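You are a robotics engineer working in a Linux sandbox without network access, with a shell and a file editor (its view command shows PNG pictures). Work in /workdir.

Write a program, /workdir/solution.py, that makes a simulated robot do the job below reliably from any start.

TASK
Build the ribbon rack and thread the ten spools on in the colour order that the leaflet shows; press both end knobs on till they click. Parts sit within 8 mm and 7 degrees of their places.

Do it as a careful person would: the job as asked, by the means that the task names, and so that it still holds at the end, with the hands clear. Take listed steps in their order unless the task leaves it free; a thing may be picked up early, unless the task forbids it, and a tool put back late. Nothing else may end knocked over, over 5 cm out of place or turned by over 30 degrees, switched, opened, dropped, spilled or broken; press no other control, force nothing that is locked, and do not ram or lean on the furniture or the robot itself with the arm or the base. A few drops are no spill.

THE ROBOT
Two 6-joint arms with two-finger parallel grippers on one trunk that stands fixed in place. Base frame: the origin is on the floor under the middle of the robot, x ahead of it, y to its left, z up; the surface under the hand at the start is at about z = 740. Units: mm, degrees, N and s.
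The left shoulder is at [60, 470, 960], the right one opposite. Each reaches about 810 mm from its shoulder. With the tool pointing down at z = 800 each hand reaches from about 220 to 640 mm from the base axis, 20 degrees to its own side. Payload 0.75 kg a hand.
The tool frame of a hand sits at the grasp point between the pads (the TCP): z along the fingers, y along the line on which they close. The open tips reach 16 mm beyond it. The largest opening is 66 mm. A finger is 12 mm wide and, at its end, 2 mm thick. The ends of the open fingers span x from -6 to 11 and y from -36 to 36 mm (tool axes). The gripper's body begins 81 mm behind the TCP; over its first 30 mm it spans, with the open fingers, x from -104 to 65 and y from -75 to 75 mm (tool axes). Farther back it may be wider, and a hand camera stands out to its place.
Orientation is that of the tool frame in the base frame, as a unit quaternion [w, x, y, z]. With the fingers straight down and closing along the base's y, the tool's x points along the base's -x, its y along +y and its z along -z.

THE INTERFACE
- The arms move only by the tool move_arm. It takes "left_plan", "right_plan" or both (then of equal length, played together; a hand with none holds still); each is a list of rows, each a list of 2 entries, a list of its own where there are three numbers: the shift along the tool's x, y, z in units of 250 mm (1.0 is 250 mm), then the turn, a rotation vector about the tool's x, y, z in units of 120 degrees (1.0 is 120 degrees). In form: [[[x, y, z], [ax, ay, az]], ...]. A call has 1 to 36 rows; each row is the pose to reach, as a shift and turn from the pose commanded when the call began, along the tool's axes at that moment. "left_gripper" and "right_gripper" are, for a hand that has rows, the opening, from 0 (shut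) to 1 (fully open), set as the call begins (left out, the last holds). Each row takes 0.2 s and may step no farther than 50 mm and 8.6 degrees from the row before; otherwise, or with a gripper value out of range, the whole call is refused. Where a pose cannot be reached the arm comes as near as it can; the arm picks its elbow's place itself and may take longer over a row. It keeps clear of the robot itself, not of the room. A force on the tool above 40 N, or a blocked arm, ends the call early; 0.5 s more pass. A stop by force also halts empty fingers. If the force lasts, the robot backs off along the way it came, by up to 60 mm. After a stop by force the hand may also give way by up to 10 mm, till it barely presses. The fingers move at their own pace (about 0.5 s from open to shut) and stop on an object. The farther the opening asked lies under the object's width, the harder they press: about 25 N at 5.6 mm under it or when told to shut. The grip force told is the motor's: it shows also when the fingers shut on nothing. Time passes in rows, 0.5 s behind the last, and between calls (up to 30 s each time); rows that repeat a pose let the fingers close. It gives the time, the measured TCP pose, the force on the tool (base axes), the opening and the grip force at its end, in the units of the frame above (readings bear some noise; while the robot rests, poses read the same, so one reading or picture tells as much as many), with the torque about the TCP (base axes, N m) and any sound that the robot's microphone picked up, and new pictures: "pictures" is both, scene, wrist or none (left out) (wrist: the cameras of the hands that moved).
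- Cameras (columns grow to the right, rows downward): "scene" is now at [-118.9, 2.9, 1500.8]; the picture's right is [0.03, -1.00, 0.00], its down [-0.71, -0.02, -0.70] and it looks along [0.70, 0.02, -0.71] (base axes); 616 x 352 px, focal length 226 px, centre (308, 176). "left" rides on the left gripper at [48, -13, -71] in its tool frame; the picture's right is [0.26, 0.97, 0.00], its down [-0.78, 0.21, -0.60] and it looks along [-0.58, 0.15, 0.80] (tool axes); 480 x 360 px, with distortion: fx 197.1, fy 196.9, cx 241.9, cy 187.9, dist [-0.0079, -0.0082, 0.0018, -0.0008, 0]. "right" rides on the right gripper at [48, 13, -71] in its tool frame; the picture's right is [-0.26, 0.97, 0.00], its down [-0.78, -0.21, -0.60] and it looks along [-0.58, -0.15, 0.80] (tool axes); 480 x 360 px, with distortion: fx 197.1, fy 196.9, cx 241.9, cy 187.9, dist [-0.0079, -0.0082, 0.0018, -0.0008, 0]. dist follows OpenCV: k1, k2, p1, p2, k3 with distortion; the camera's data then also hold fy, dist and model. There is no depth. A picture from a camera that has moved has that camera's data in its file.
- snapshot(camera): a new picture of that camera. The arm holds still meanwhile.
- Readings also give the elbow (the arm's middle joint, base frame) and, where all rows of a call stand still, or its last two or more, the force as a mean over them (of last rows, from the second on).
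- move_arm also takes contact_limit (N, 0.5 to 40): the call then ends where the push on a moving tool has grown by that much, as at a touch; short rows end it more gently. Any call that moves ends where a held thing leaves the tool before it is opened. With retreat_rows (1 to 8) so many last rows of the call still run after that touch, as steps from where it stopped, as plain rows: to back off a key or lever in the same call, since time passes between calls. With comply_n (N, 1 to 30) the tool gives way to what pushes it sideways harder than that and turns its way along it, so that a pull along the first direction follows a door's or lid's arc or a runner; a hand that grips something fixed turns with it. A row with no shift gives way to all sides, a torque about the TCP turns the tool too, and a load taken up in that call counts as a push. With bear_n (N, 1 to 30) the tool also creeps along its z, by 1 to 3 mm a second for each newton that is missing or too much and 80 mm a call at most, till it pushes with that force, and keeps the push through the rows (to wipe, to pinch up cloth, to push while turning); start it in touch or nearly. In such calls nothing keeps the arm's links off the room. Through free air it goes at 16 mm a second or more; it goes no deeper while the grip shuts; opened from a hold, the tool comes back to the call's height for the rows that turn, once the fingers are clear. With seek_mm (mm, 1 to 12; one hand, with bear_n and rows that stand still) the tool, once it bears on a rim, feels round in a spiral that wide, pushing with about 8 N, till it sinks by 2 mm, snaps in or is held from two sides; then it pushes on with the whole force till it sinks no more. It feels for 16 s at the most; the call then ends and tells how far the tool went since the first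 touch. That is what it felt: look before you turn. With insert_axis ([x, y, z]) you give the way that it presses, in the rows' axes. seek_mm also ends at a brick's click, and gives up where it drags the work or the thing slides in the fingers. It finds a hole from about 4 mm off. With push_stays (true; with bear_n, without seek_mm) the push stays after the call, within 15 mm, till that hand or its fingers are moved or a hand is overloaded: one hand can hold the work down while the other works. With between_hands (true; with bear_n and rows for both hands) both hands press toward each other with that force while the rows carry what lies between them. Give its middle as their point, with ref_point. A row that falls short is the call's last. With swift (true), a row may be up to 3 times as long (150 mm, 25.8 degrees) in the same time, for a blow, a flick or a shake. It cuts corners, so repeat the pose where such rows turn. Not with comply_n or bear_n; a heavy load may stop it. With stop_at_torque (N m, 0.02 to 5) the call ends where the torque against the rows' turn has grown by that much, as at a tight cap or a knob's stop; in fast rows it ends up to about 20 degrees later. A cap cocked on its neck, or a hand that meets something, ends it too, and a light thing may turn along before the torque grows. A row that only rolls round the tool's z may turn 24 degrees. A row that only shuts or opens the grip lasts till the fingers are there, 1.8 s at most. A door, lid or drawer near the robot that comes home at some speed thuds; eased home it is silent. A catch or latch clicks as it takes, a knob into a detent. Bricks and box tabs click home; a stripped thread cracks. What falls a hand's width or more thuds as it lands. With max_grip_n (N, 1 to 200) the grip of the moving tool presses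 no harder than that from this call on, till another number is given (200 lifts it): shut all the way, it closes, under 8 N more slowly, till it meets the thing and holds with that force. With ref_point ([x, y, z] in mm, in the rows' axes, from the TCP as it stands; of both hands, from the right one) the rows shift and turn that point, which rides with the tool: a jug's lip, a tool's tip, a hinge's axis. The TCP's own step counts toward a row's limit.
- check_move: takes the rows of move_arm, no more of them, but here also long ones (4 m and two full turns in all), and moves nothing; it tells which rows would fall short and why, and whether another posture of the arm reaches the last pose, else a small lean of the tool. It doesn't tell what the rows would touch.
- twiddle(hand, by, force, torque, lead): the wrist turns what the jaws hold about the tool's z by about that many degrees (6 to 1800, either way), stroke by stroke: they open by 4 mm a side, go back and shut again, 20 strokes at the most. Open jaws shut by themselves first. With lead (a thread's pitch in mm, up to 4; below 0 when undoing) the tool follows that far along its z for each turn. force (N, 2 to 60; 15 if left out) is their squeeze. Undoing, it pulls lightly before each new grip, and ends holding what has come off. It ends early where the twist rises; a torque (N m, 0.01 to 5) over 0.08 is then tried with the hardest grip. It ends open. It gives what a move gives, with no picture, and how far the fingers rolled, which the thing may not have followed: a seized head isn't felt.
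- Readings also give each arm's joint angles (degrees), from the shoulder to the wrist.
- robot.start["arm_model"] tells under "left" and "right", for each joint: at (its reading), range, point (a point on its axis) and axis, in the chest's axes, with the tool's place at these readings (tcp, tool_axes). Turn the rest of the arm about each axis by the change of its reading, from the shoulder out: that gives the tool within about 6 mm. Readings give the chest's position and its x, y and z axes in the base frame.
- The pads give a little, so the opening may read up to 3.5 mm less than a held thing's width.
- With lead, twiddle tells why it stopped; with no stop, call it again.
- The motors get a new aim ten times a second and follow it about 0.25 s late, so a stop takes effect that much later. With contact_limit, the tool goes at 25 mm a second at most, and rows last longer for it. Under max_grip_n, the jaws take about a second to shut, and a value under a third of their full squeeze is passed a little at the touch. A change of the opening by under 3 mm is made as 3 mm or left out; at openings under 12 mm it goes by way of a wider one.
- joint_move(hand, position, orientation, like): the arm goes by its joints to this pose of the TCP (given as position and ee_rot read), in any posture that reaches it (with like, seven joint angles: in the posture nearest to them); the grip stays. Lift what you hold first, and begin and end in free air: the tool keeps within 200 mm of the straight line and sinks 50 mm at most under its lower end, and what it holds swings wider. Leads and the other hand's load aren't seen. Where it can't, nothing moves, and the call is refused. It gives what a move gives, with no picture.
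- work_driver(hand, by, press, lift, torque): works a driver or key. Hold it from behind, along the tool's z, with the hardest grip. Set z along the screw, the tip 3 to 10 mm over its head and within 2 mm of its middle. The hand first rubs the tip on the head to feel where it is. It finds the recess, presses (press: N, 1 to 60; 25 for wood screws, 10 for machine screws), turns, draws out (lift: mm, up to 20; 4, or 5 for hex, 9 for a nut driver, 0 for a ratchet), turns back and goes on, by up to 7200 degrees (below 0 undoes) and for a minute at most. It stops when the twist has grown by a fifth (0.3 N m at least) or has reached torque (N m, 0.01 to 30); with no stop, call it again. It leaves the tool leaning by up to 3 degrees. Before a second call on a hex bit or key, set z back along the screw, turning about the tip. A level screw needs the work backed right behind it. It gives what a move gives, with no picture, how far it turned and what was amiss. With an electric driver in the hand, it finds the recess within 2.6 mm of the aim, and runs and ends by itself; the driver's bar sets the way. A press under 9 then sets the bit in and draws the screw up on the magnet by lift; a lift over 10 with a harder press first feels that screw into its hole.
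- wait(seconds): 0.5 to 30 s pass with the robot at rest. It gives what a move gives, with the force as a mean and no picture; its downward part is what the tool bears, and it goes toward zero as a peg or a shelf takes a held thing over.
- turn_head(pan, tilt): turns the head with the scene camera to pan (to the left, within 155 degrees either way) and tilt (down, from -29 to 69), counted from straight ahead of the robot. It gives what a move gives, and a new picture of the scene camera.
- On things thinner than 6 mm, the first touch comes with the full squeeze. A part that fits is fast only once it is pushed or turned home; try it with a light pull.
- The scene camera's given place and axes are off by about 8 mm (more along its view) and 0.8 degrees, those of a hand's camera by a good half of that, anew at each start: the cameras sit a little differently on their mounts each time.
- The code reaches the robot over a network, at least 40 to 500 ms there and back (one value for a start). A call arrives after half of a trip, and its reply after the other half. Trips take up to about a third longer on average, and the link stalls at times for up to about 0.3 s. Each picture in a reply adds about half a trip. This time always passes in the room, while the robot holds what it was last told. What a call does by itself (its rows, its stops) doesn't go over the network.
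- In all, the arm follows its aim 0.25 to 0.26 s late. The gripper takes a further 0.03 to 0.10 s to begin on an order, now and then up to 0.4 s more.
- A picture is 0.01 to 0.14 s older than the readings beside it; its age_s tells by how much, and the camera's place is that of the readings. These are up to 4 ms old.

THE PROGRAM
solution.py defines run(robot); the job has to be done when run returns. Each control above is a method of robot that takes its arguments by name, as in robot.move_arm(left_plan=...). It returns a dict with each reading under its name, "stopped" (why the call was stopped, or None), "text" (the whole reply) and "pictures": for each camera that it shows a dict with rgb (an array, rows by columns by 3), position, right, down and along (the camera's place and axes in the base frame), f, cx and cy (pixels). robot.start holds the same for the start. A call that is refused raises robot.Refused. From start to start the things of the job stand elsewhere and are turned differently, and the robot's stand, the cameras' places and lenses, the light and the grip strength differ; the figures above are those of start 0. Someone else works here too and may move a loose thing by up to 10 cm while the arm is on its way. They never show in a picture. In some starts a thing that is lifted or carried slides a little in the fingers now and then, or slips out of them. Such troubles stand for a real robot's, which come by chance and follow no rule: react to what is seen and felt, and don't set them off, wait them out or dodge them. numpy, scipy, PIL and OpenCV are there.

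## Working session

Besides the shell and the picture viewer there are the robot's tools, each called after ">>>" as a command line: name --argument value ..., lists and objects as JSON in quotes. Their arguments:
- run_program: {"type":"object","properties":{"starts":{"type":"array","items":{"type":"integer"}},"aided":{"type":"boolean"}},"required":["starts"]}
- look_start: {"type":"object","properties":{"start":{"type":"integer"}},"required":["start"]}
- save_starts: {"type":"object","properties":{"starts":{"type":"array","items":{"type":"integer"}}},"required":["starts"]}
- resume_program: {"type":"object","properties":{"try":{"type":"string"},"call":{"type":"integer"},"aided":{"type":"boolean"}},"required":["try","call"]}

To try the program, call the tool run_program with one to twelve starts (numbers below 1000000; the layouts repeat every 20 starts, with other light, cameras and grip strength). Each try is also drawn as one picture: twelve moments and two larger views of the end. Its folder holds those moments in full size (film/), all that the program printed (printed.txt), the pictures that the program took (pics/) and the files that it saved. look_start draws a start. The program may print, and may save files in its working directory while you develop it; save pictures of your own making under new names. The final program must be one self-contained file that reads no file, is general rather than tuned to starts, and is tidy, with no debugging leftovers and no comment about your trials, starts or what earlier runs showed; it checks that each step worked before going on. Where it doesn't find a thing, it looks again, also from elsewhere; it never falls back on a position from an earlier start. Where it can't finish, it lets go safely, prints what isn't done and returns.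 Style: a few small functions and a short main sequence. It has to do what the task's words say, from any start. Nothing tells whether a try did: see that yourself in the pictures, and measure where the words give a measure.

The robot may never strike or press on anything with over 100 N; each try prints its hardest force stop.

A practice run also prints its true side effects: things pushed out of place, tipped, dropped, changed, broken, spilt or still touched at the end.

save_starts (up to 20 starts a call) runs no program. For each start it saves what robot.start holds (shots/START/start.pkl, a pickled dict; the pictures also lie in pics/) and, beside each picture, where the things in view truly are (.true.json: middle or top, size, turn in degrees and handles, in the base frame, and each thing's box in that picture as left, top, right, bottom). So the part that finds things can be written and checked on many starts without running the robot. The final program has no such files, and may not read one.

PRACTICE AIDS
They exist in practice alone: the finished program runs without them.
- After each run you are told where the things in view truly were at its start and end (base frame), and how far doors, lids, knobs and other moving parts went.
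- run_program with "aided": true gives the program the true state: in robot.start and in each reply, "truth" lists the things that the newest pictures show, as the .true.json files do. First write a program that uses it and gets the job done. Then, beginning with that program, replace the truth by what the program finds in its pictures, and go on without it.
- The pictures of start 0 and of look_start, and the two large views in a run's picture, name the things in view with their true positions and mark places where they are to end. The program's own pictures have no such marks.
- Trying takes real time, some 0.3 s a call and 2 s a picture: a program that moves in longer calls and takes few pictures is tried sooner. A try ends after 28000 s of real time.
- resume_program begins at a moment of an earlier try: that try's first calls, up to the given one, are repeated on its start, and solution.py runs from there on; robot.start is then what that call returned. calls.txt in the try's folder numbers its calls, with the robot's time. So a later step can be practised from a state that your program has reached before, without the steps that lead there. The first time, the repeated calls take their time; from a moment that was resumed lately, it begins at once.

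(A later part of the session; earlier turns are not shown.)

```bash
cd /workdir && cat src/h_fitting.py src/z_main.py
```

```text
# ---------------------------------------------------------------- leading parts in

def sideways(way):
    """Unit vectors across a way: a zero one first, then up, down and to both sides."""
    up = unit(np.cross(way, X)) * np.sign(np.cross(way, X) @ (0, .1, 1))
    return np.array([0 * up, up, -up, np.cross(way, up), np.cross(up, way)])


class Seat:
    """A part's place on another one and the straight way into it. `lead` is the part's leading point,
    which meets the way's mouth `depth` mm before the place and may be `play` mm off to go in.
    A part with wide holes may `lean` by some degrees on its way."""

    def __init__(self, part, parent, place, way, lead, depth, play, lean=0):
        self.part, self.parent, self.local, self.lean = part, parent, pose(place), turned(X, lean)
        self.way, self.lead, self.depth, self.play = way, lead * way, depth, play

    def pose(self, short=0.):
        return self.parent.pose @ self.local @ pose(-short * self.way)

    def goals(self, end=0):
        """The part's poses before the mouth and `end` mm short of the place."""
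        return [self.pose(short) @ self.lean for short in (self.depth + 20, end)]

    def stance(self):
        """The symmetric stance that the part is nearest to."""
        stances = self.lean @ self.part.symmetries
        return stances[np.trace(inv(self.pose() @ stances) @ self.part.pose, axis1=1, axis2=2).argmax()]

    def error(self):
        """How far the part's leading point is short of its place and to the side of its way, and the part's tilt."""
        T = inv(self.pose()) @ self.part.pose @ inv(self.stance())
        shift = (T @ (*self.lead, 1))[:3] - self.lead
        return -shift @ self.way, norm(np.cross(shift, self.way)), angle(T[:3, :3] @ self.way, self.way)

    def direction(self):
        return self.pose()[:3, :3] @ self.way

    def mouth(self):
        return (self.pose(self.depth) @ (*self.lead, 1))[:3]


def advance(arm, seat, end, shift=0 * X, look=False):
    """Moves the held part along its way until it is `end` mm short of its seat. Tells whether it got there."""
    start, stance = seat.error()[0], seat.stance()
    shorts = np.linspace(start, end, int(abs(start - end) / 4) + 2)[1:]
    path = arm.angles_for(np.array([tool_for(arm, pose(shift) @ seat.pose(short) @ stance) for short in shorts]))
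    arm.follow(path, min(start, end) > seat.depth, look=look)
    return seat.error()[0] < end + 4


def feel(arm, seat):
    """Slides the held part around on the rim that it has met, ever wider. Returns the shift at which it sank in."""
    rim, across = seat.error()[0], sideways(seat.direction())[1::2]
    for k in range(14):
        shift = seat.play * (.35 + k / 12) * np.array([np.cos(1.25 * k), np.sin(1.25 * k)]) @ across
        advance(arm, seat, rim - 6, shift)
        if seat.error()[0] < rim - 3.3:
            return shift


def creep(arm, seat, end):
    """Moves the held part past the mouth of its way in short steps. Tells whether it got in."""
    shift, start = 0 * X, seat.depth + 5
    for short in np.linspace(start, end, round((start - end) / max(seat.play, 2.7)) + 1):
        if short < seat.error()[0] and not advance(arm, seat, short, shift):
            shift = feel(arm, seat)
            if shift is None:
                return False
    return True


def enter(bench, arm, seat):
    """Aims the held part at the mouth of its way and leads it in. After a miss it backs off and aims anew."""
    lead_in = min(12, .6 * seat.depth)
    for _ in range(3):
        for clear in (13, 8):
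            advance(arm, seat, seat.depth + clear, look=True)
            watch(bench, arm)
        entered = creep(arm, seat, seat.depth - lead_in)
        bench.touched()
        if entered:
            bench.belief.loosen(seat.part, SLIP / 4, axes=arm.tool.pose)
            watch(bench, arm)
            if seat.error()[0] < seat.depth - lead_in / 2:
                return
        advance(arm, seat, seat.depth + 25, look=True)
        bench.look(arm)
        witness(bench, arm)
    raise Failure(f"the {seat.part.name} does not go in")


def feed(arm, start, stroke, mouth, step=11):
    """Moves the tool from a pose by a stroke, in short steps. Where it catches, it backs off and tries
    again, tilted a little about the mouth of the way. Returns how much of the stroke is left."""
    way, distance = unit(stroke), norm(stroke)
    done = (arm.tool.pose - start)[:3, 3] @ way
    for side in np.vstack([1.2 * sideways(way), 2.6 * sideways(way)[1:]]):
        tilt = pose(mouth, np.cross(side, way)) @ pose(-mouth)
        gain = stride = 0
        while done < distance - 2.5 and gain >= stride / 2:
            stride = min(step, distance - done)
            arm.follow(arm.line(tilt @ pose((done + stride) * way) @ start, 4), free=False)
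            gain = (arm.tool.pose - start)[:3, 3] @ way - done
            done += gain
        if done > distance - 4:
            break
        done -= 3
        arm.follow(arm.line(pose(done * way) @ start, 2), free=False)
    return distance - done


def insert(bench, seat, end):
    """Leads a part into its way until it is `end` mm short of its seat. Returns the arm, which still holds it."""
    arm = bring(bench, seat.part, seat.goals(end))
    enter(bench, arm, seat)
    short = seat.error()[0]
    feed(arm, tool_for(arm, seat.pose(short) @ seat.stance()), (short - end) * seat.direction(), seat.mouth())
    bench.touched()
    return arm


def withdraw(bench, arm, seat, reason):
    """Takes the held part out of its way again."""
    bench.belief.loosen(seat.part, SLIP, axes=arm.tool.pose)
    advance(arm, seat, seat.depth + 20, look=True)
    bench.look(arm)
    raise Failure(f"the {seat.part.name} {reason}")


def deposit(bench, arm, seat):
    """Eases off, and notes that the held part now rests in its way."""
    arm.relax()
    T = seat.pose(seat.error()[0])
    bench.belief.attach(seat.part, seat.parent)
    bench.belief.put(seat.part, T, spread(1, 1))


def borne(arm, slack):
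    """Lowers the held part and tells whether it came to rest on something, within some slack."""
    start = arm.tool.pose
    arm.follow(arm.line(pose(-(slack + 10) * Z) @ start, 3), free=False)
    sunk = start[2, 3] - arm.tool.pose[2, 3]
    arm.follow(arm.line(pose(-slack / 2 * Z) @ start, 3), free=False)
    return sunk < slack + 6.5


# ---------------------------------------------------------------- pushing with the fingertips

@functools.cache
def pokes():
    """Tool poses in which the shut fingertips touch the origin from the side of +y, and their costs."""
    turns = np.array(list(itertools.product(range(0, 360, 10), (0, 15, 30, 40, 50, 60), range(0, 360, 30))))
    poses = turned(Y, turns[:, 0]) @ turned(X, 90 + turns[:, 1]) @ turned(Z, turns[:, 2])
    tips = np.array(list(itertools.product(FINGER[0][1], (-2, 2), [TIP])))
    weights = np.exp(-placed(poses, tips)[..., 1])
    return poses @ pose(-weights @ tips / weights.sum(1, keepdims=True)), (turns[:, 1] / 60) ** 2


class Poke:
    """A hand that pushes on the end face of a round part, `y` along its axis, by some stroke."""

    def __init__(self, bench, arm, part, y, stroke=0.):
        self.bench, self.arm, self.part, self.end = bench, arm, part, pose(y * Y, (y < 0) * 180 * Z)
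        poses, cost = pokes()
        cost = cost + leaning_cost(self.face() @ poses)
        for out, hover, opening in ((0, 0, 0), (-stroke, 0, 0), (15, 0, 0), (15, 45, OPEN)):
            good = np.isfinite(cost)
            tools = self.face(out) @ poses[good] @ back(hover)
            cost[good] += bench.cost(arm, tools, opening, [arm.other.tool] + [part] * (not hover))
        self.cost, self.hand = cost.min(), poses[cost.argmin()]

    def face(self, out=0.):
        """The face's pose, with its y pointing outward."""
        return self.part.pose @ self.end @ pose(out * Y)

    def tool(self, out=0.):
        return self.face(out) @ self.hand

    def offset(self):
        """Where the fingertips are, seen from the face."""
        return gap(self.arm.tool.pose @ inv(self.hand), self.face())[:3]

    def inspect(self):
        """Looks at the face through open fingers."""
        best(np.array([self.cost]))
        self.bench.travel(self.arm, self.arm.angles_for(self.tool(15) @ back(45)), opening=OPEN, look=True)
        if not self.bench.confirm(self.part):
            self.bench.travel(self.arm, self.arm.angles_for(self.tool(15) @ back(45)))

    def approach(self):
        self.arm.send([self.arm.command] * 2, opening=0)
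        self.bench.slide(self.arm, self.tool(15))
        self.bench.slide(self.arm, self.tool(4), 4)
        self.arm.settle(2)

    def push(self, depth):
        """Moves the fingertips on to some depth beyond the face."""
        self.arm.follow(self.arm.line(self.tool(-depth), 3), free=False)

    def leaning(self, force, angles):
        return self.arm.leaning(-force * self.face()[:3, 1], self.face()[:3, 3], angles)

    def retreat(self):
        """Draws back and looks at the face again."""
        self.bench.touched()
        self.arm.follow(self.arm.line(self.tool(15), 5), free=False)
        self.bench.slide(self.arm, self.tool(15) @ back(45))
        self.arm.send([self.arm.command] * 2, opening=OPEN, look=True)
        self.bench.look(self.arm)


def squeeze(pusher, anvil):
    """One hand pushes ever harder while the other holds still against it, until something snaps or a fingertip slides."""
    stand, snaps = anvil.arm.angles, anvil.arm.snaps

    def lean(force):
        together({pusher.arm: pusher.leaning(force + 2, pusher.arm.angles), anvil.arm: anvil.leaning(force, stand)})

    for force in np.arange(0, 34, 2.5):
        lean(force)
        if anvil.arm.snaps > snaps or max(norm(poke.offset()[::2]) for poke in (pusher, anvil)) > 9:
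            break
    lean(force / 2)
    lean(0)


# ---------------------------------------------------------------- the steps of the leaflet

def fit_upright(bench):
    seat = Seat(bench.upright, bench.base, SLOT_FLOOR * Z, -Z, 0, BASE_TOP - SLOT_FLOOR, 2)
    arm = insert(bench, seat, 0)
    arm.press(6 * seat.direction(), bench.upright.middle())
    if seat.error()[0] > 4:
        withdraw(bench, arm, seat, "jams in the slot")
    deposit(bench, arm, seat)
    let_go(bench, arm)
    bench.confirm(bench.upright)
    if seat.error()[0] > 3 or seat.error()[2] > 2.5:
        raise Failure("the upright is not down in its slot")


def hang(bench, rod, out, doubt):
    """Puts a rod where it hangs in its hole, with its head `out` mm from the upright."""
    pivot = bench.upright.pose @ pose((np.sign(rod.local[0, 3]) * HOLES[1], 0, HOLE_HEIGHT))
    droop, tilt = (1.7, .4) if rod.threaded else (.7, .9)
    bench.belief.put(rod, pivot @ turned(X, droop) @ pose((UPRIGHT_HALF + max(out, 0)) * Y), spread(.1, .01))
    bench.belief.loosen(rod, spread((.1, doubt, .2), (tilt, 0, tilt)), axes=pivot)


def sticking_out(rod):
    return rod.local[1, 3] - UPRIGHT_HALF


def push_home(bench, rod):
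    """Pushes a rod in until its head meets the upright. The rods slide freely, so this is done more than once."""
    arm = bench.left
    if arm.held:
        hand_over(bench, arm, [])
    bench.park(arm.other)
    bench.belief.loosen(rod, spread((0, 3, 0), 0))
    poke = Poke(bench, arm, rod, HEAD_LENGTH, sticking_out(rod))
    poke.inspect()
    if sticking_out(rod) > 1:
        poke.approach()
        start = poke.tool(4)
        hang(bench, rod, 0, 0)
        left = feed(arm, start, (poke.tool() - start)[:3, 3], rod.pose[:3, 3] - 60 * rod.pose[:3, 1])
        arm.press(-3 * poke.face()[:3, 1], poke.face()[:3, 3])
        arm.relax()
        hang(bench, rod, left - 2, 1.5)
        poke.retreat()
    if sticking_out(rod) > 3:
        raise Failure("a rod does not go all the way in")


def fit_rod(bench, rod, x):
    if rod.parent is not bench.upright:
        seat = Seat(rod, bench.upright, (x, UPRIGHT_HALF, HOLE_HEIGHT), -Y, ROD_LENGTH, ROD_LENGTH, 2.7)
        arm = insert(bench, seat, 72)
        if seat.error()[0] > ROD_LENGTH - 25:
            withdraw(bench, arm, seat, "catches in its hole")
        deposit(bench, arm, seat)
        let_go(bench, arm)
        bench.confirm(rod)
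    push_home(bench, rod)


def shove(bench, rod, end):
    """Allows for a rod and its spools having been pushed along by something that came to `end` mm from its head."""
    hang(bench, rod, sticking_out(rod) + .7, 2)
    for spool in reversed(rod.threaded):
        middle = min(-spool.local[1, 3], end - SPOOL_WIDTH / 2)
        bench.belief.put(spool, rod.pose @ pose((0, -middle, -3.3)), spread((.3, 1.5, .2), (2, .1, 2)))
        end = middle - SPOOL_WIDTH / 2


def thread(bench, seat, rods, slack, end=0):
    """Threads a part on the ends of rods and feels that they bear it. Returns the arm, which is yet to let go."""
    arm = insert(bench, seat, end)
    if seat.error()[0] > 7 or not borne(arm, slack):
        for rod in rods:
            hang(bench, rod, sticking_out(rod) + seat.depth / 2, seat.depth / 2)
        withdraw(bench, arm, seat, "missed the rod")
    deposit(bench, arm, seat)
    return arm


def fit_spool(bench, rod, spool):
    if spool.parent is not rod:
        if sticking_out(rod) > 6:
            push_home(bench, rod)
        arm = thread(bench, Seat(spool, rod, (18 - ROD_LENGTH) * Y, Y, SPOOL_WIDTH / 2, 28, 5), [rod], 3.3)
        rod.threaded.append(spool)
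        shove(bench, rod, ROD_LENGTH)
        let_go(bench, arm)
    bench.confirm(spool)


def fit_tie(bench):
    if bench.tie.parent is not bench.upright:
        for rod in bench.rods:
            push_home(bench, rod)
        tips = np.mean([(rod.local @ (0, -ROD_LENGTH, 0, 1))[:3] for rod in bench.rods], axis=0)
        depth = KNOB_BORE + 2 * TIE_HALF + 1
        seats = [Seat(bench.tie, bench.upright, tips + (depth - TIE_HALF) * Y, Y, TIE_HALF, depth, 3.5, lean)
                 for lean in (0, -7, 7, -12, 12)]
        seat = min(seats, key=lambda seat: 20 * abs(seat.lean[1, 2]) + min(
            placing_costs(bench, arm, bench.tie, seat.goals()).min() for arm in bench.arms))
        arm = thread(bench, seat, bench.rods, 1.8)
        for rod in bench.rods:
            shove(bench, rod, ROD_LENGTH - depth + seat.error()[0])
        bench.belief.put(bench.tie, pose(-1.8 * Z) @ bench.tie.pose, spread(1, 1.5))
        let_go(bench, arm)
    bench.confirm(bench.tie)


def fit_knob(bench, rod, knob):
    if knob.parent is not rod:
        push_home(bench, rod)
        seat = Seat(knob, rod, (KNOB_BORE - KNOB_HALF - ROD_LENGTH) * Y, Y, KNOB_HALF, KNOB_BORE, 3.5)
        knob.snaps = bench.left.snaps
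        arm = thread(bench, seat, [rod], 1.5, -1)
        hang(bench, rod, sticking_out(rod) + 2, 2)
        bench.belief.put(knob, pose(-Z) @ seat.pose(1), spread(1, 2))
        bench.belief.loosen(bench.tie, spread((0, 1.5, 0), (1, 0, 1.5)))
        let_go(bench, arm)
    bench.confirm(knob)
    press_knob(bench, rod, knob)


def press_knob(bench, rod, knob):
    """Backs the knob with one hand and presses the rod into it with the other."""
    if bench.left.snaps == knob.snaps:
        pusher, anvil = Poke(bench, bench.left, rod, HEAD_LENGTH, 6), Poke(bench, bench.right, knob, -KNOB_HALF, 5)
        bench.park(pusher.arm)
        anvil.inspect()
        anvil.approach()
        anvil.push(5.5 - sticking_out(rod))
        hang(bench, rod, 5, 2.5)
        pusher.inspect()
        pusher.approach()
        pusher.push(-1)
        squeeze(pusher, anvil)
        hang(bench, rod, 3, 2)
        bench.belief.loosen(knob, spread(1, 2))
        bench.belief.loosen(bench.tie, spread((0, 2, 0), (1, 0, 2)))
        anvil.retreat()
        pusher.retreat()
    if bench.left.snaps == knob.snaps:
        raise Failure("a knob did not click")
    push_home(bench, rod)


# ---------------------------------------------------------------- the job

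ATTEMPTS = 7


def survey(bench):
    """Finds the kit and calibrates both arms on it."""
    for arm in bench.arms:
        arm.synchronise()
        arm.follow(arm.glide([PARKED]))
    bench.find_kit()
    for arm, spots in ((bench.right, [(-90, -200), (-20, -270), (-100, -230)]),
                       (bench.left, [(-60, -20), (-90, 130), (30, 140), (-20, 170)])):
        bench.park(arm.other)
        bench.pictures, lines = [], []
        for spot in spots:
            fit = bench.view(arm, bench.at(*spot, 10), 310, lines, room=90)
        if bench.kit not in fit.present:
            raise Failure("the kit is not to be seen")


def recover(bench, afresh):
    """After a failure: notes what has left the fingers, and takes both hands out of the way.
    To start afresh, a held part is laid down."""
    for arm in bench.arms:
        if arm.dropped:
            bench.lose(arm.dropped)
            arm.dropped = None
        arm.relax()
        bench.back_off(arm)
        if arm.held and afresh:
            put_down(bench, arm)
    bench.touched()


def attempt(bench, step, *arguments):
    """Tries a step a few times, each after finding whatever has gone astray."""
    for failures in range(ATTEMPTS):
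        try:
            if failures:
                recover(bench, afresh=failures % 2 == 0)
            for part in bench.parts:
                if not part.shapes and step is not survey:
                    bench.find(part)
            return step(bench, *arguments)
        except Failure as failure:
            if failures == ATTEMPTS - 1:
                raise
            print(f"Trying again: {failure}.")


def leaflet(bench):
    """The steps in their order: what each is called, its function and that function's arguments."""
    far, near = bench.rods
    steps = [("finding the kit", survey), ("upright", fit_upright),
             ("far rod", fit_rod, far, HOLES[1]), ("near rod", fit_rod, near, HOLES[0])]
    for colours in COLOUR_ORDER:
        steps += [(colour + " spool", fit_spool, rod, bench.spools[colour]) for rod, colour in zip((near, far), colours)]
    steps += [("tie bar", fit_tie), ("far knob", fit_knob, far, bench.knobs[0]), ("near knob", fit_knob, near, bench.knobs[1])]
    return steps


def clear_hands(bench):
    for _ in range(3):
        try:
            recover(bench, afresh=True)
            for arm in bench.arms:
                bench.park(arm)
            return
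        except Failure as failure:
            print(f"The hands are not clear yet: {failure}.")


def run(robot):
    bench = Bench(robot)
    steps = leaflet(bench)
    try:
        while steps:
            attempt(bench, *steps[0][1:])
            steps.pop(0)
        print("The rack is built.")
    except Failure as failure:
        print(f"Stopped, since {failure}. Not done: {', '.join(step[0] for step in steps)}.")
    clear_hands(bench)
```

```bash
cd /workdir && cat full.py devtools.py mock.py show.sh ed.py build.sh
```

```text
import sys; sys.path.insert(0, '/workdir')
from devtools import *
import main as m
def run(robot):
    rec = Recorder(robot); instrument(m, rec)
    m.run(rec)
    log('END', rec.calls, rec.reply['time'])
"""Development helpers: recording, overlays, replay, checkpoints."""
import sys, os, pickle, time, glob, traceback, copy
import numpy as np, cv2
np.set_printoptions(suppress=True, precision=2, linewidth=200)
import re
STD = re.compile(r'^(time|left_|right_|chest|head pan|left joints allow|right joints allow)')
def notes(r): return ' | '.join(l for l in r.get('text', '').split('\n') if not STD.match(l) and not l.startswith('stops so far'))
def pack(r):
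    r = dict(r); r['pictures'] = {k: dict(p, rgb=cv2.imencode('.png', p['rgb'])[1]) for k, p in r.get('pictures', {}).items()}
    return r
def unpack(r):
    r = dict(r); r['pictures'] = {k: dict(p, rgb=cv2.imdecode(p['rgb'], 1)) for k, p in r.get('pictures', {}).items()}
    return r
class Recorder:
    def __init__(s, robot, first=0):
        s.robot, s.start, s.Refused, s.calls = robot, robot.start, robot.Refused, first
        s.file = open('replies.pkl', 'wb'); pickle.dump(('start', {}, pack(robot.start)), s.file); s.reply = robot.start
    def __getattr__(s, name):
        f = getattr(s.robot, name)
        def call(**kw):
            try: r = f(**kw)
            except s.Refused as e:
                print('REFUSED', name, e); raise
            s.calls += 1; s.reply = r
            pickle.dump((name, kw, pack(r)), s.file); s.file.flush()
            if name != 'snapshot' and (notes(r) or r.get('stopped')): log(f'  [{s.calls}] {name}', {k: v for k, v in kw.items() if 'plan' not in k}, r.get('stopped'), '::', notes(r)[:400])
            return r
        return call
def records(folder):
    f = open(folder + '/replies.pkl', 'rb'); out = []
    while True:
        try: out.append(pickle.load(f))
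        except Exception: return out
def overlay(m, fit, name, s=2):
    p = fit.picture
    im = cv2.resize(p.rgb.astype(np.uint8)[..., ::-1], None, fx=s, fy=s, interpolation=cv2.INTER_CUBIC)
    try:
        e = m.Edges(p, fit.belief.bodies(), list(fit.agreement)); e.match(np.full(len(e.owner), 2.))
        good = (e.weights > 0) & (np.linalg.norm(e.found - e.pixels, axis=1) < e.tolerance)
        for u, g in zip(e.pixels, good):
            cv2.circle(im, tuple(np.round(((u + .5) * s - .5) * 16).astype(int)), 14, (0, 255, 0) if g else (0, 0, 255), -1, cv2.LINE_AA, 4)
    except Exception as ex: print('overlay', ex)
    if 'head' not in p.camera.name: im = cv2.rotate(im, cv2.ROTATE_180)
    cv2.imwrite(name, im, [cv2.IMWRITE_JPEG_QUALITY, 88])
def brief(fit):
    return ' '.join(f'{b.name.split()[0]}:{n}/{a:.2f}/{fit.colour.get(b, -1):.2f}{"" if b in fit.present else "!" if b in fit.absent else "?"}' for b, (n, a) in fit.agreement.items() if b in fit.absent or b.name == 'kit' or b in FOCUS or 'hand' in getattr(b.parent, 'name', ''))
FOCUS = []

def instrument(m, rec):
    """Logs looks, failures and lags of a run."""
    os.makedirs('ov', exist_ok=True); os.makedirs('ck', exist_ok=True); lags = []
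    observe = m.Bench.observe
    def obs(self, shot, camera):
        t = time.time(); fit = observe(self, shot, camera)
        log(f'[{rec.calls}] {camera.name} {time.time()-t:.1f}s', brief(fit)); overlay(m, fit, f'ov/{rec.calls:03d}.jpg')
        for arm in self.arms:
            if arm.held: log('    held', arm.held.local[:3, 3].round(1), arm.held.local[:3, 1].round(3) * 57.3, 'base', m.gap(self.base.local, np.eye(4))[[0,1,5]].round(1), 'upr', m.gap(self.upright.local, np.eye(4))[[1,3]].round(1))
        checkpoint(self, 'ck/%03d' % rec.calls)
        return fit
    m.Bench.observe = obs
    follow = m.Arm.follow
    def fol(self, path, *a, **kw):
        before = self.angles; ok = follow(self, path, *a, **kw)
        lags.append((self.side, before, self.aim, self.command, self.angles, self.direction.copy(), self.moved.copy(), ok, len(path)))
        pickle.dump(lags, open('lags.pkl', 'wb'))
        log(f'   [{rec.calls}] {self.side[0]} n{len(path)} miss', (self.pose_at(self.angles)[:3, 3] - self.pose_at(self.aim)[:3, 3]).round(1), 'q', self.angles.round(), 'F', self.force, 'open', self.opening)
        return ok
    m.Arm.follow = fol
    pick = m.pick
    def pk(bench, part, *a, **k):
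        FOCUS[:] = [part]; log('== pick', part.name); return pick(bench, part, *a, **k)
    m.pick = pk
    advance = m.advance
    def adv(arm, seat, end, *a, **k):
        r = advance(arm, seat, end, *a, **k)
        T = np.linalg.inv(seat.pose()) @ seat.part.pose @ np.linalg.inv(seat.stance())
        log(f'  advance to {end - seat.depth:.0f}: at {seat.error()[0] - seat.depth:.1f}', np.delete((T @ (*seat.lead, 1))[:3] - seat.lead, abs(seat.way).argmax()).round(1), 'tilt', m.gap(T, np.eye(4))[3:].round(1), 'F', arm.force, '' if r else 'BLOCKED')
        return r
    m.advance = adv
    def wrap(owner, name, before=None, after=None):
        f = getattr(owner, name)
        def g(*a, **k):
            n, t = rec.calls, time.time()
            if before: before(*a, **k)
            try: r = f(*a, **k)
            except m.Failure as e:
                if not getattr(e, 'told', 0): e.told = 1; log(f'!! [{rec.calls}] FAILURE in {name}: {e} @', [x.name for x in traceback.extract_tb(e.__traceback__) if x.name not in ('g', 'fol', 'adv', 'ch', 'pk')])
                raise
            if after: log(f'  [{n}-{rec.calls}] {name}', after(r, *a, **k))
            return r
        setattr(owner, name, g)
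    def focus(part, text): FOCUS[:] = [part]; log(text, part.name)
    wrap(m, 'feed', after=lambda r, arm, start, stroke, *a: f'{np.linalg.norm(stroke):.0f}: left {r:.1f}')
    wrap(m, 'borne', after=lambda r, arm, slack: r)
    pair = []
    wrap(m, 'squeeze', lambda *a: pair.__setitem__(slice(None), a), lambda r, a, b: a.arm.snaps)
    wrap(m, 'grasp', after=lambda r, bench, arm, part, *a: (arm.side, arm.opening))
    wrap(m, 'hand_over', lambda bench, giver, goals: log('== hand over', giver.held.name), lambda r, *a: r.side)
    wrap(m, 'put_down', lambda bench, arm: log('== put down', arm.held.name))
    wrap(m, 'push_home', lambda bench, rod: focus(rod, '== push home'), lambda r, bench, rod: round(m.sticking_out(rod), 1))
    wrap(m.Bench, 'find', lambda bench, part: focus(part, '== find'), lambda r, bench, part: m.gap(part.pose, bench.kit.pose))
    wrap(m.Bench, 'locate', after=lambda r, bench, part, *a: (m.gap(r[0], bench.kit.pose), round(r[1], 2)))
    wrap(m.Bench, 'confirm', lambda bench, part: FOCUS.__setitem__(slice(None), [part]), lambda r, bench, part: (part.name, r, m.gap(part.local, np.eye(4))))
    wrap(m.Poke, 'approach', after=lambda r, poke: (poke.arm.side, round(poke.cost, 1), poke.tool()[:3, 2], poke.offset()))
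    wrap(m, 'recover', lambda bench, afresh: log('== recover', afresh)); wrap(m, 'witness', lambda bench, arm: log('== witness')); wrap(m, 'feel', lambda arm, seat: log('== feel'), lambda r, *a: r)
    together = m.together
    def tog(commands):
        r = together(commands); log(f'  [{rec.calls}] together', *[f'F {p.arm.force} at {p.offset().round(1)}' for p in pair]); return r
    m.together = tog
    for name in [n for n in dir(m) if n.startswith('fit_') or n == 'survey']:
        def before(bench, *a, name=name):
            checkpoint(bench, f'step{rec.calls:03d}'); log('#####', name, *[getattr(x, 'name', x) for x in a], 'time', rec.reply['time'])
        wrap(m, name, before)
    choose = m.choose
    def ch(bench, part, *a, **k):
        t = time.time(); r = choose(bench, part, *a, **k); log(f'  choose {time.time() - t:.1f}s', r[0].side, 'tool z', (part.pose @ r[1])[:3, 2], 'x', (part.pose @ r[1])[:3, 0], 'at', r[1][:3, 3]); return r
    m.choose = ch
def log(*a):
    with open('log.txt', 'a') as f: print(*a, file=f)
def checkpoint(bench, name, **extra):
    rec = bench.robot; pics = bench.pictures
    for o in [bench] + bench.arms: o.robot = None
    bench.pictures = []
    pickle.dump((rec.calls, bench, extra), open(f'{name}.pkl' if '/' in name else f'ck_{name}.pkl', 'wb'))
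    bench.pictures = pics
    for o in [bench] + bench.arms: o.robot = rec
    if '/' not in name: log('## checkpoint', name, 'call', rec.calls)
def restore(path, rec=None):
    calls, bench, extra = pickle.load(open('/workdir/runs/' + path, 'rb'))
    if rec: rec.calls = calls
    for o in [bench] + bench.arms: o.robot = rec
    bench.arms[1].other, bench.arms[0].other = bench.arms
    return bench
def refresh(m, bench):
    """Gives the parts of an old checkpoint their present models."""
    k = bench.kit
    new = [(bench.upright, m.make_upright(k)), (bench.tie, m.make_tie(k))] + [(r, m.make_rod(k, (0, 0, 0))) for r in bench.rods] + [(r, m.make_knob(k, (0, 0, 0))) for r in bench.knobs] + [(s, m.make_spool(k, c)) for c, s in bench.spools.items()]
    new += [(bench.base, m.Part('base', k, np.eye(4), m.base_shapes())), (k, m.Part('kit', None, np.eye(4), m.kit_shapes() + m.base_shapes()))]
    for old, part in new:
        for key, value in vars(part).items():
            if key not in ('parent', 'local', 'name'): setattr(old, key, value)
    for arm in bench.arms: vars(arm).setdefault('snaps', 0); vars(arm).setdefault('dropped', None)
    for knob in bench.knobs: vars(knob).setdefault('snaps', 0)
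    k.shapes = m.kit_shapes(); bench.room.shapes = m.room_shapes()
    for arm in bench.arms: arm.tool.shapes = m.hand_shapes(round(arm.opening))
    return bench
def looks(m, run):
    """Yields (call, bench after the look, picture) of a run."""
    folder = glob.glob('/workdir/runs/' + run + '*')[0]; R = records(folder); cks = sorted(glob.glob(folder + '/ck/*.pkl'))
    calls = [int(os.path.basename(c)[:-4]) for c in cks]
    with_pictures = [k for k, r in enumerate(R) if k and r[2]['pictures']]
    first = calls[0] - with_pictures[0]
    for call, ck in zip(calls, cks):
        bench = restore(ck.split('/runs/')[1]); r = unpack(R[call - first][2])
        for arm in bench.arms:
            if arm.side in r['pictures']: yield call, bench, m.Picture(r['pictures'][arm.side], arm.camera)
"""Kinematic dry run of the planner on the layouts: mock.py LAYOUT [first step]"""
from devtools import *
import json, types
import main as m
from main import *
def truth(n):
    things = {}
    for f in glob.glob(f'/workdir/shots/{n}/pics/*.true.json'):
        for t in json.load(open(f))['things']: things.setdefault(t['name'], t)
    return things
class Robot:
    class Refused(Exception): pass
    def __init__(s, n):
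        s.start = pickle.load(open(f'/workdir/shots/{n}/start.pkl', 'rb')); s.state = dict(s.start, pictures={}, stopped=None, text=''); s.calls = 0; s.width = 0
    def move_arm(s, **kw):
        s.calls += 1
        for side in ('left', 'right'):
            if side + '_plan' in kw:
                T = Arm.read_pose(types.SimpleNamespace(side=side), s.state); row = kw[side + '_plan'][-1]
                T = T @ pose(np.array(row[0]) * 250, np.array(row[1]) * 120)
                s.state[side + '_position'] = T[:3, 3]; s.state[side + '_ee_rot'] = np.roll(Rotation.from_matrix(T[:3, :3]).as_quat(), 1)
            if side + '_gripper' in kw: s.state[side + '_opening'] = kw[side + '_gripper'] * 66 or s.width
        return dict(s.state, pictures={side: 1 for side in ('left', 'right') if 'pictures' in kw and side + '_plan' in kw})
    def joint_move(s, **kw): return s.state
def dry(n, first=0, shift=None, verbose=True, last=99):
    robot = Robot(n); bench = Bench(robot); things = truth(n); out = []
    say = lambda *a: out.append(' '.join(str(x) for x in a))
    c = np.array([t for k, t in things.items() if 'red' in k][0]['centre']); kit = np.r_[np.round((c[:2] - (554, -161)) / 50) * 50, 0] + (475.25, 157.85, 749)
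    move = np.zeros(3) if shift is None else np.r_[shift, 0] + (475.25, 157.85, 749) - kit
    bench.belief.put(bench.kit, pose(kit + move), spread(0, 0))
    u, t = things['white upright'], things['white tie bar']
    bench.belief.put(bench.upright, pose(np.array(u['centre']) - 48.5 * Z + move, (u['yaw'] + 90) * Z), spread(0, 0))
    bench.belief.put(bench.tie, pose(np.array(t['centre']) + move, (t['yaw'] + 90) * Z) @ turned(X, t['tilt']), spread(0, 0))
    for p in bench.parts: p.shapes = p.model
    for arm in bench.arms: arm.follow(arm.glide([PARKED]))
    m.friction = lambda a, d: 0 * a
    def look(self, arm): arm.shot = None; return types.SimpleNamespace(present=self.parts + [self.kit], absent=[], tally=lambda p: (1, 1))
    Bench.look = look; m.borne = lambda *a: True; m.squeeze = lambda a, b: setattr(bench.left, 'snaps', bench.left.snaps + 1); Arm.press = lambda *a: True
    def grasp(bench, arm, part, hold, width):
        robot.width = width; O['grasp'](bench, arm, part, hold, width); robot.width = 0
        k = np.argmin([abs((part.symmetries @ g) - hold).sum((1, 2)).min() for g in part.grips])
        say(f'{arm.side[0].upper()}:w{width:g},z{(arm.tool.pose[:3, 2]).round(1)}'.replace(' ', ''))
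    def stance_costs(*a): c = O['stance_costs'](*a); say(f'st{c.min():.1f}'); return c
    def inspect(self): say(f'poke{self.arm.side[0].upper()}{self.cost:.1f}'); O['inspect'](self)
    m.grasp, m.stance_costs, Poke.inspect = grasp, stance_costs, inspect
    for k, (name, step, *args) in enumerate(leaflet(bench)[1:last]):
        t0 = time.time(); out.clear()
        if k < first:
            if step is fit_upright: bench.belief.attach(bench.upright, bench.base); bench.upright.local = pose(SLOT_FLOOR * Z)
            if step is fit_rod: bench.belief.attach(args[0], bench.upright); args[0].local = pose(args[1] * X); hang(bench, args[0], 0, 0)
            if step is fit_spool: bench.belief.attach(args[1], args[0]); args[1].local = pose((18 - ROD_LENGTH) * Y); args[0].threaded.append(args[1]); shove(bench, args[0], ROD_LENGTH); hang(bench, args[0], 0, 0)
            if step is fit_tie: bench.belief.attach(bench.tie, bench.upright); bench.tie.local = pose((0, -129.5, 63))
            continue
        try: step(bench, *args)
        except Failure as f: say('FAILURE', f); print(n, name, *out, traceback.extract_tb(f.__traceback__)[-3].name, traceback.extract_tb(f.__traceback__)[-2].name); return
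        if verbose: print(n, name, *out, f'({time.time() - t0:.0f}s)', flush=True)
    print(n, 'calls', robot.calls)
O = dict(grasp=m.grasp, stance_costs=m.stance_costs, inspect=Poke.inspect)
if __name__ == '__main__':
    for n in sys.argv[1].split(','):
        n, *shift = map(int, n.split(':')); print('shift', shift) if shift else 0; dry(n, int(sys.argv[2]) if len(sys.argv) > 2 else 0, shift or None)
#!/bin/sh
# show.sh RUN_startN [from-pattern] [lines]
cd /workdir; sed -n "/${2:-.}/,\$p" runs/$1/log.txt | grep -v "^   \[\|checkpoint${X:+\|$X}" | sed 's/np.float64//g; s/array//g; s/  */ /g' | cut -c1-${W:-160} | head -${3:-80}; grep -A30 Traceback runs/$1/printed.txt | tail -8
def sub(f, a, b):
    import glob
    f = glob.glob('/workdir/src/' + f + '_*.py')[0] if len(f) == 1 else f
    s = open(f).read(); assert s.count(a) == 1, (f, a, s.count(a)); open(f, 'w').write(s.replace(a, b))
#!/bin/sh
cd /workdir && cat src/[a-z]_*.py > main.py && python -c "import main"
```

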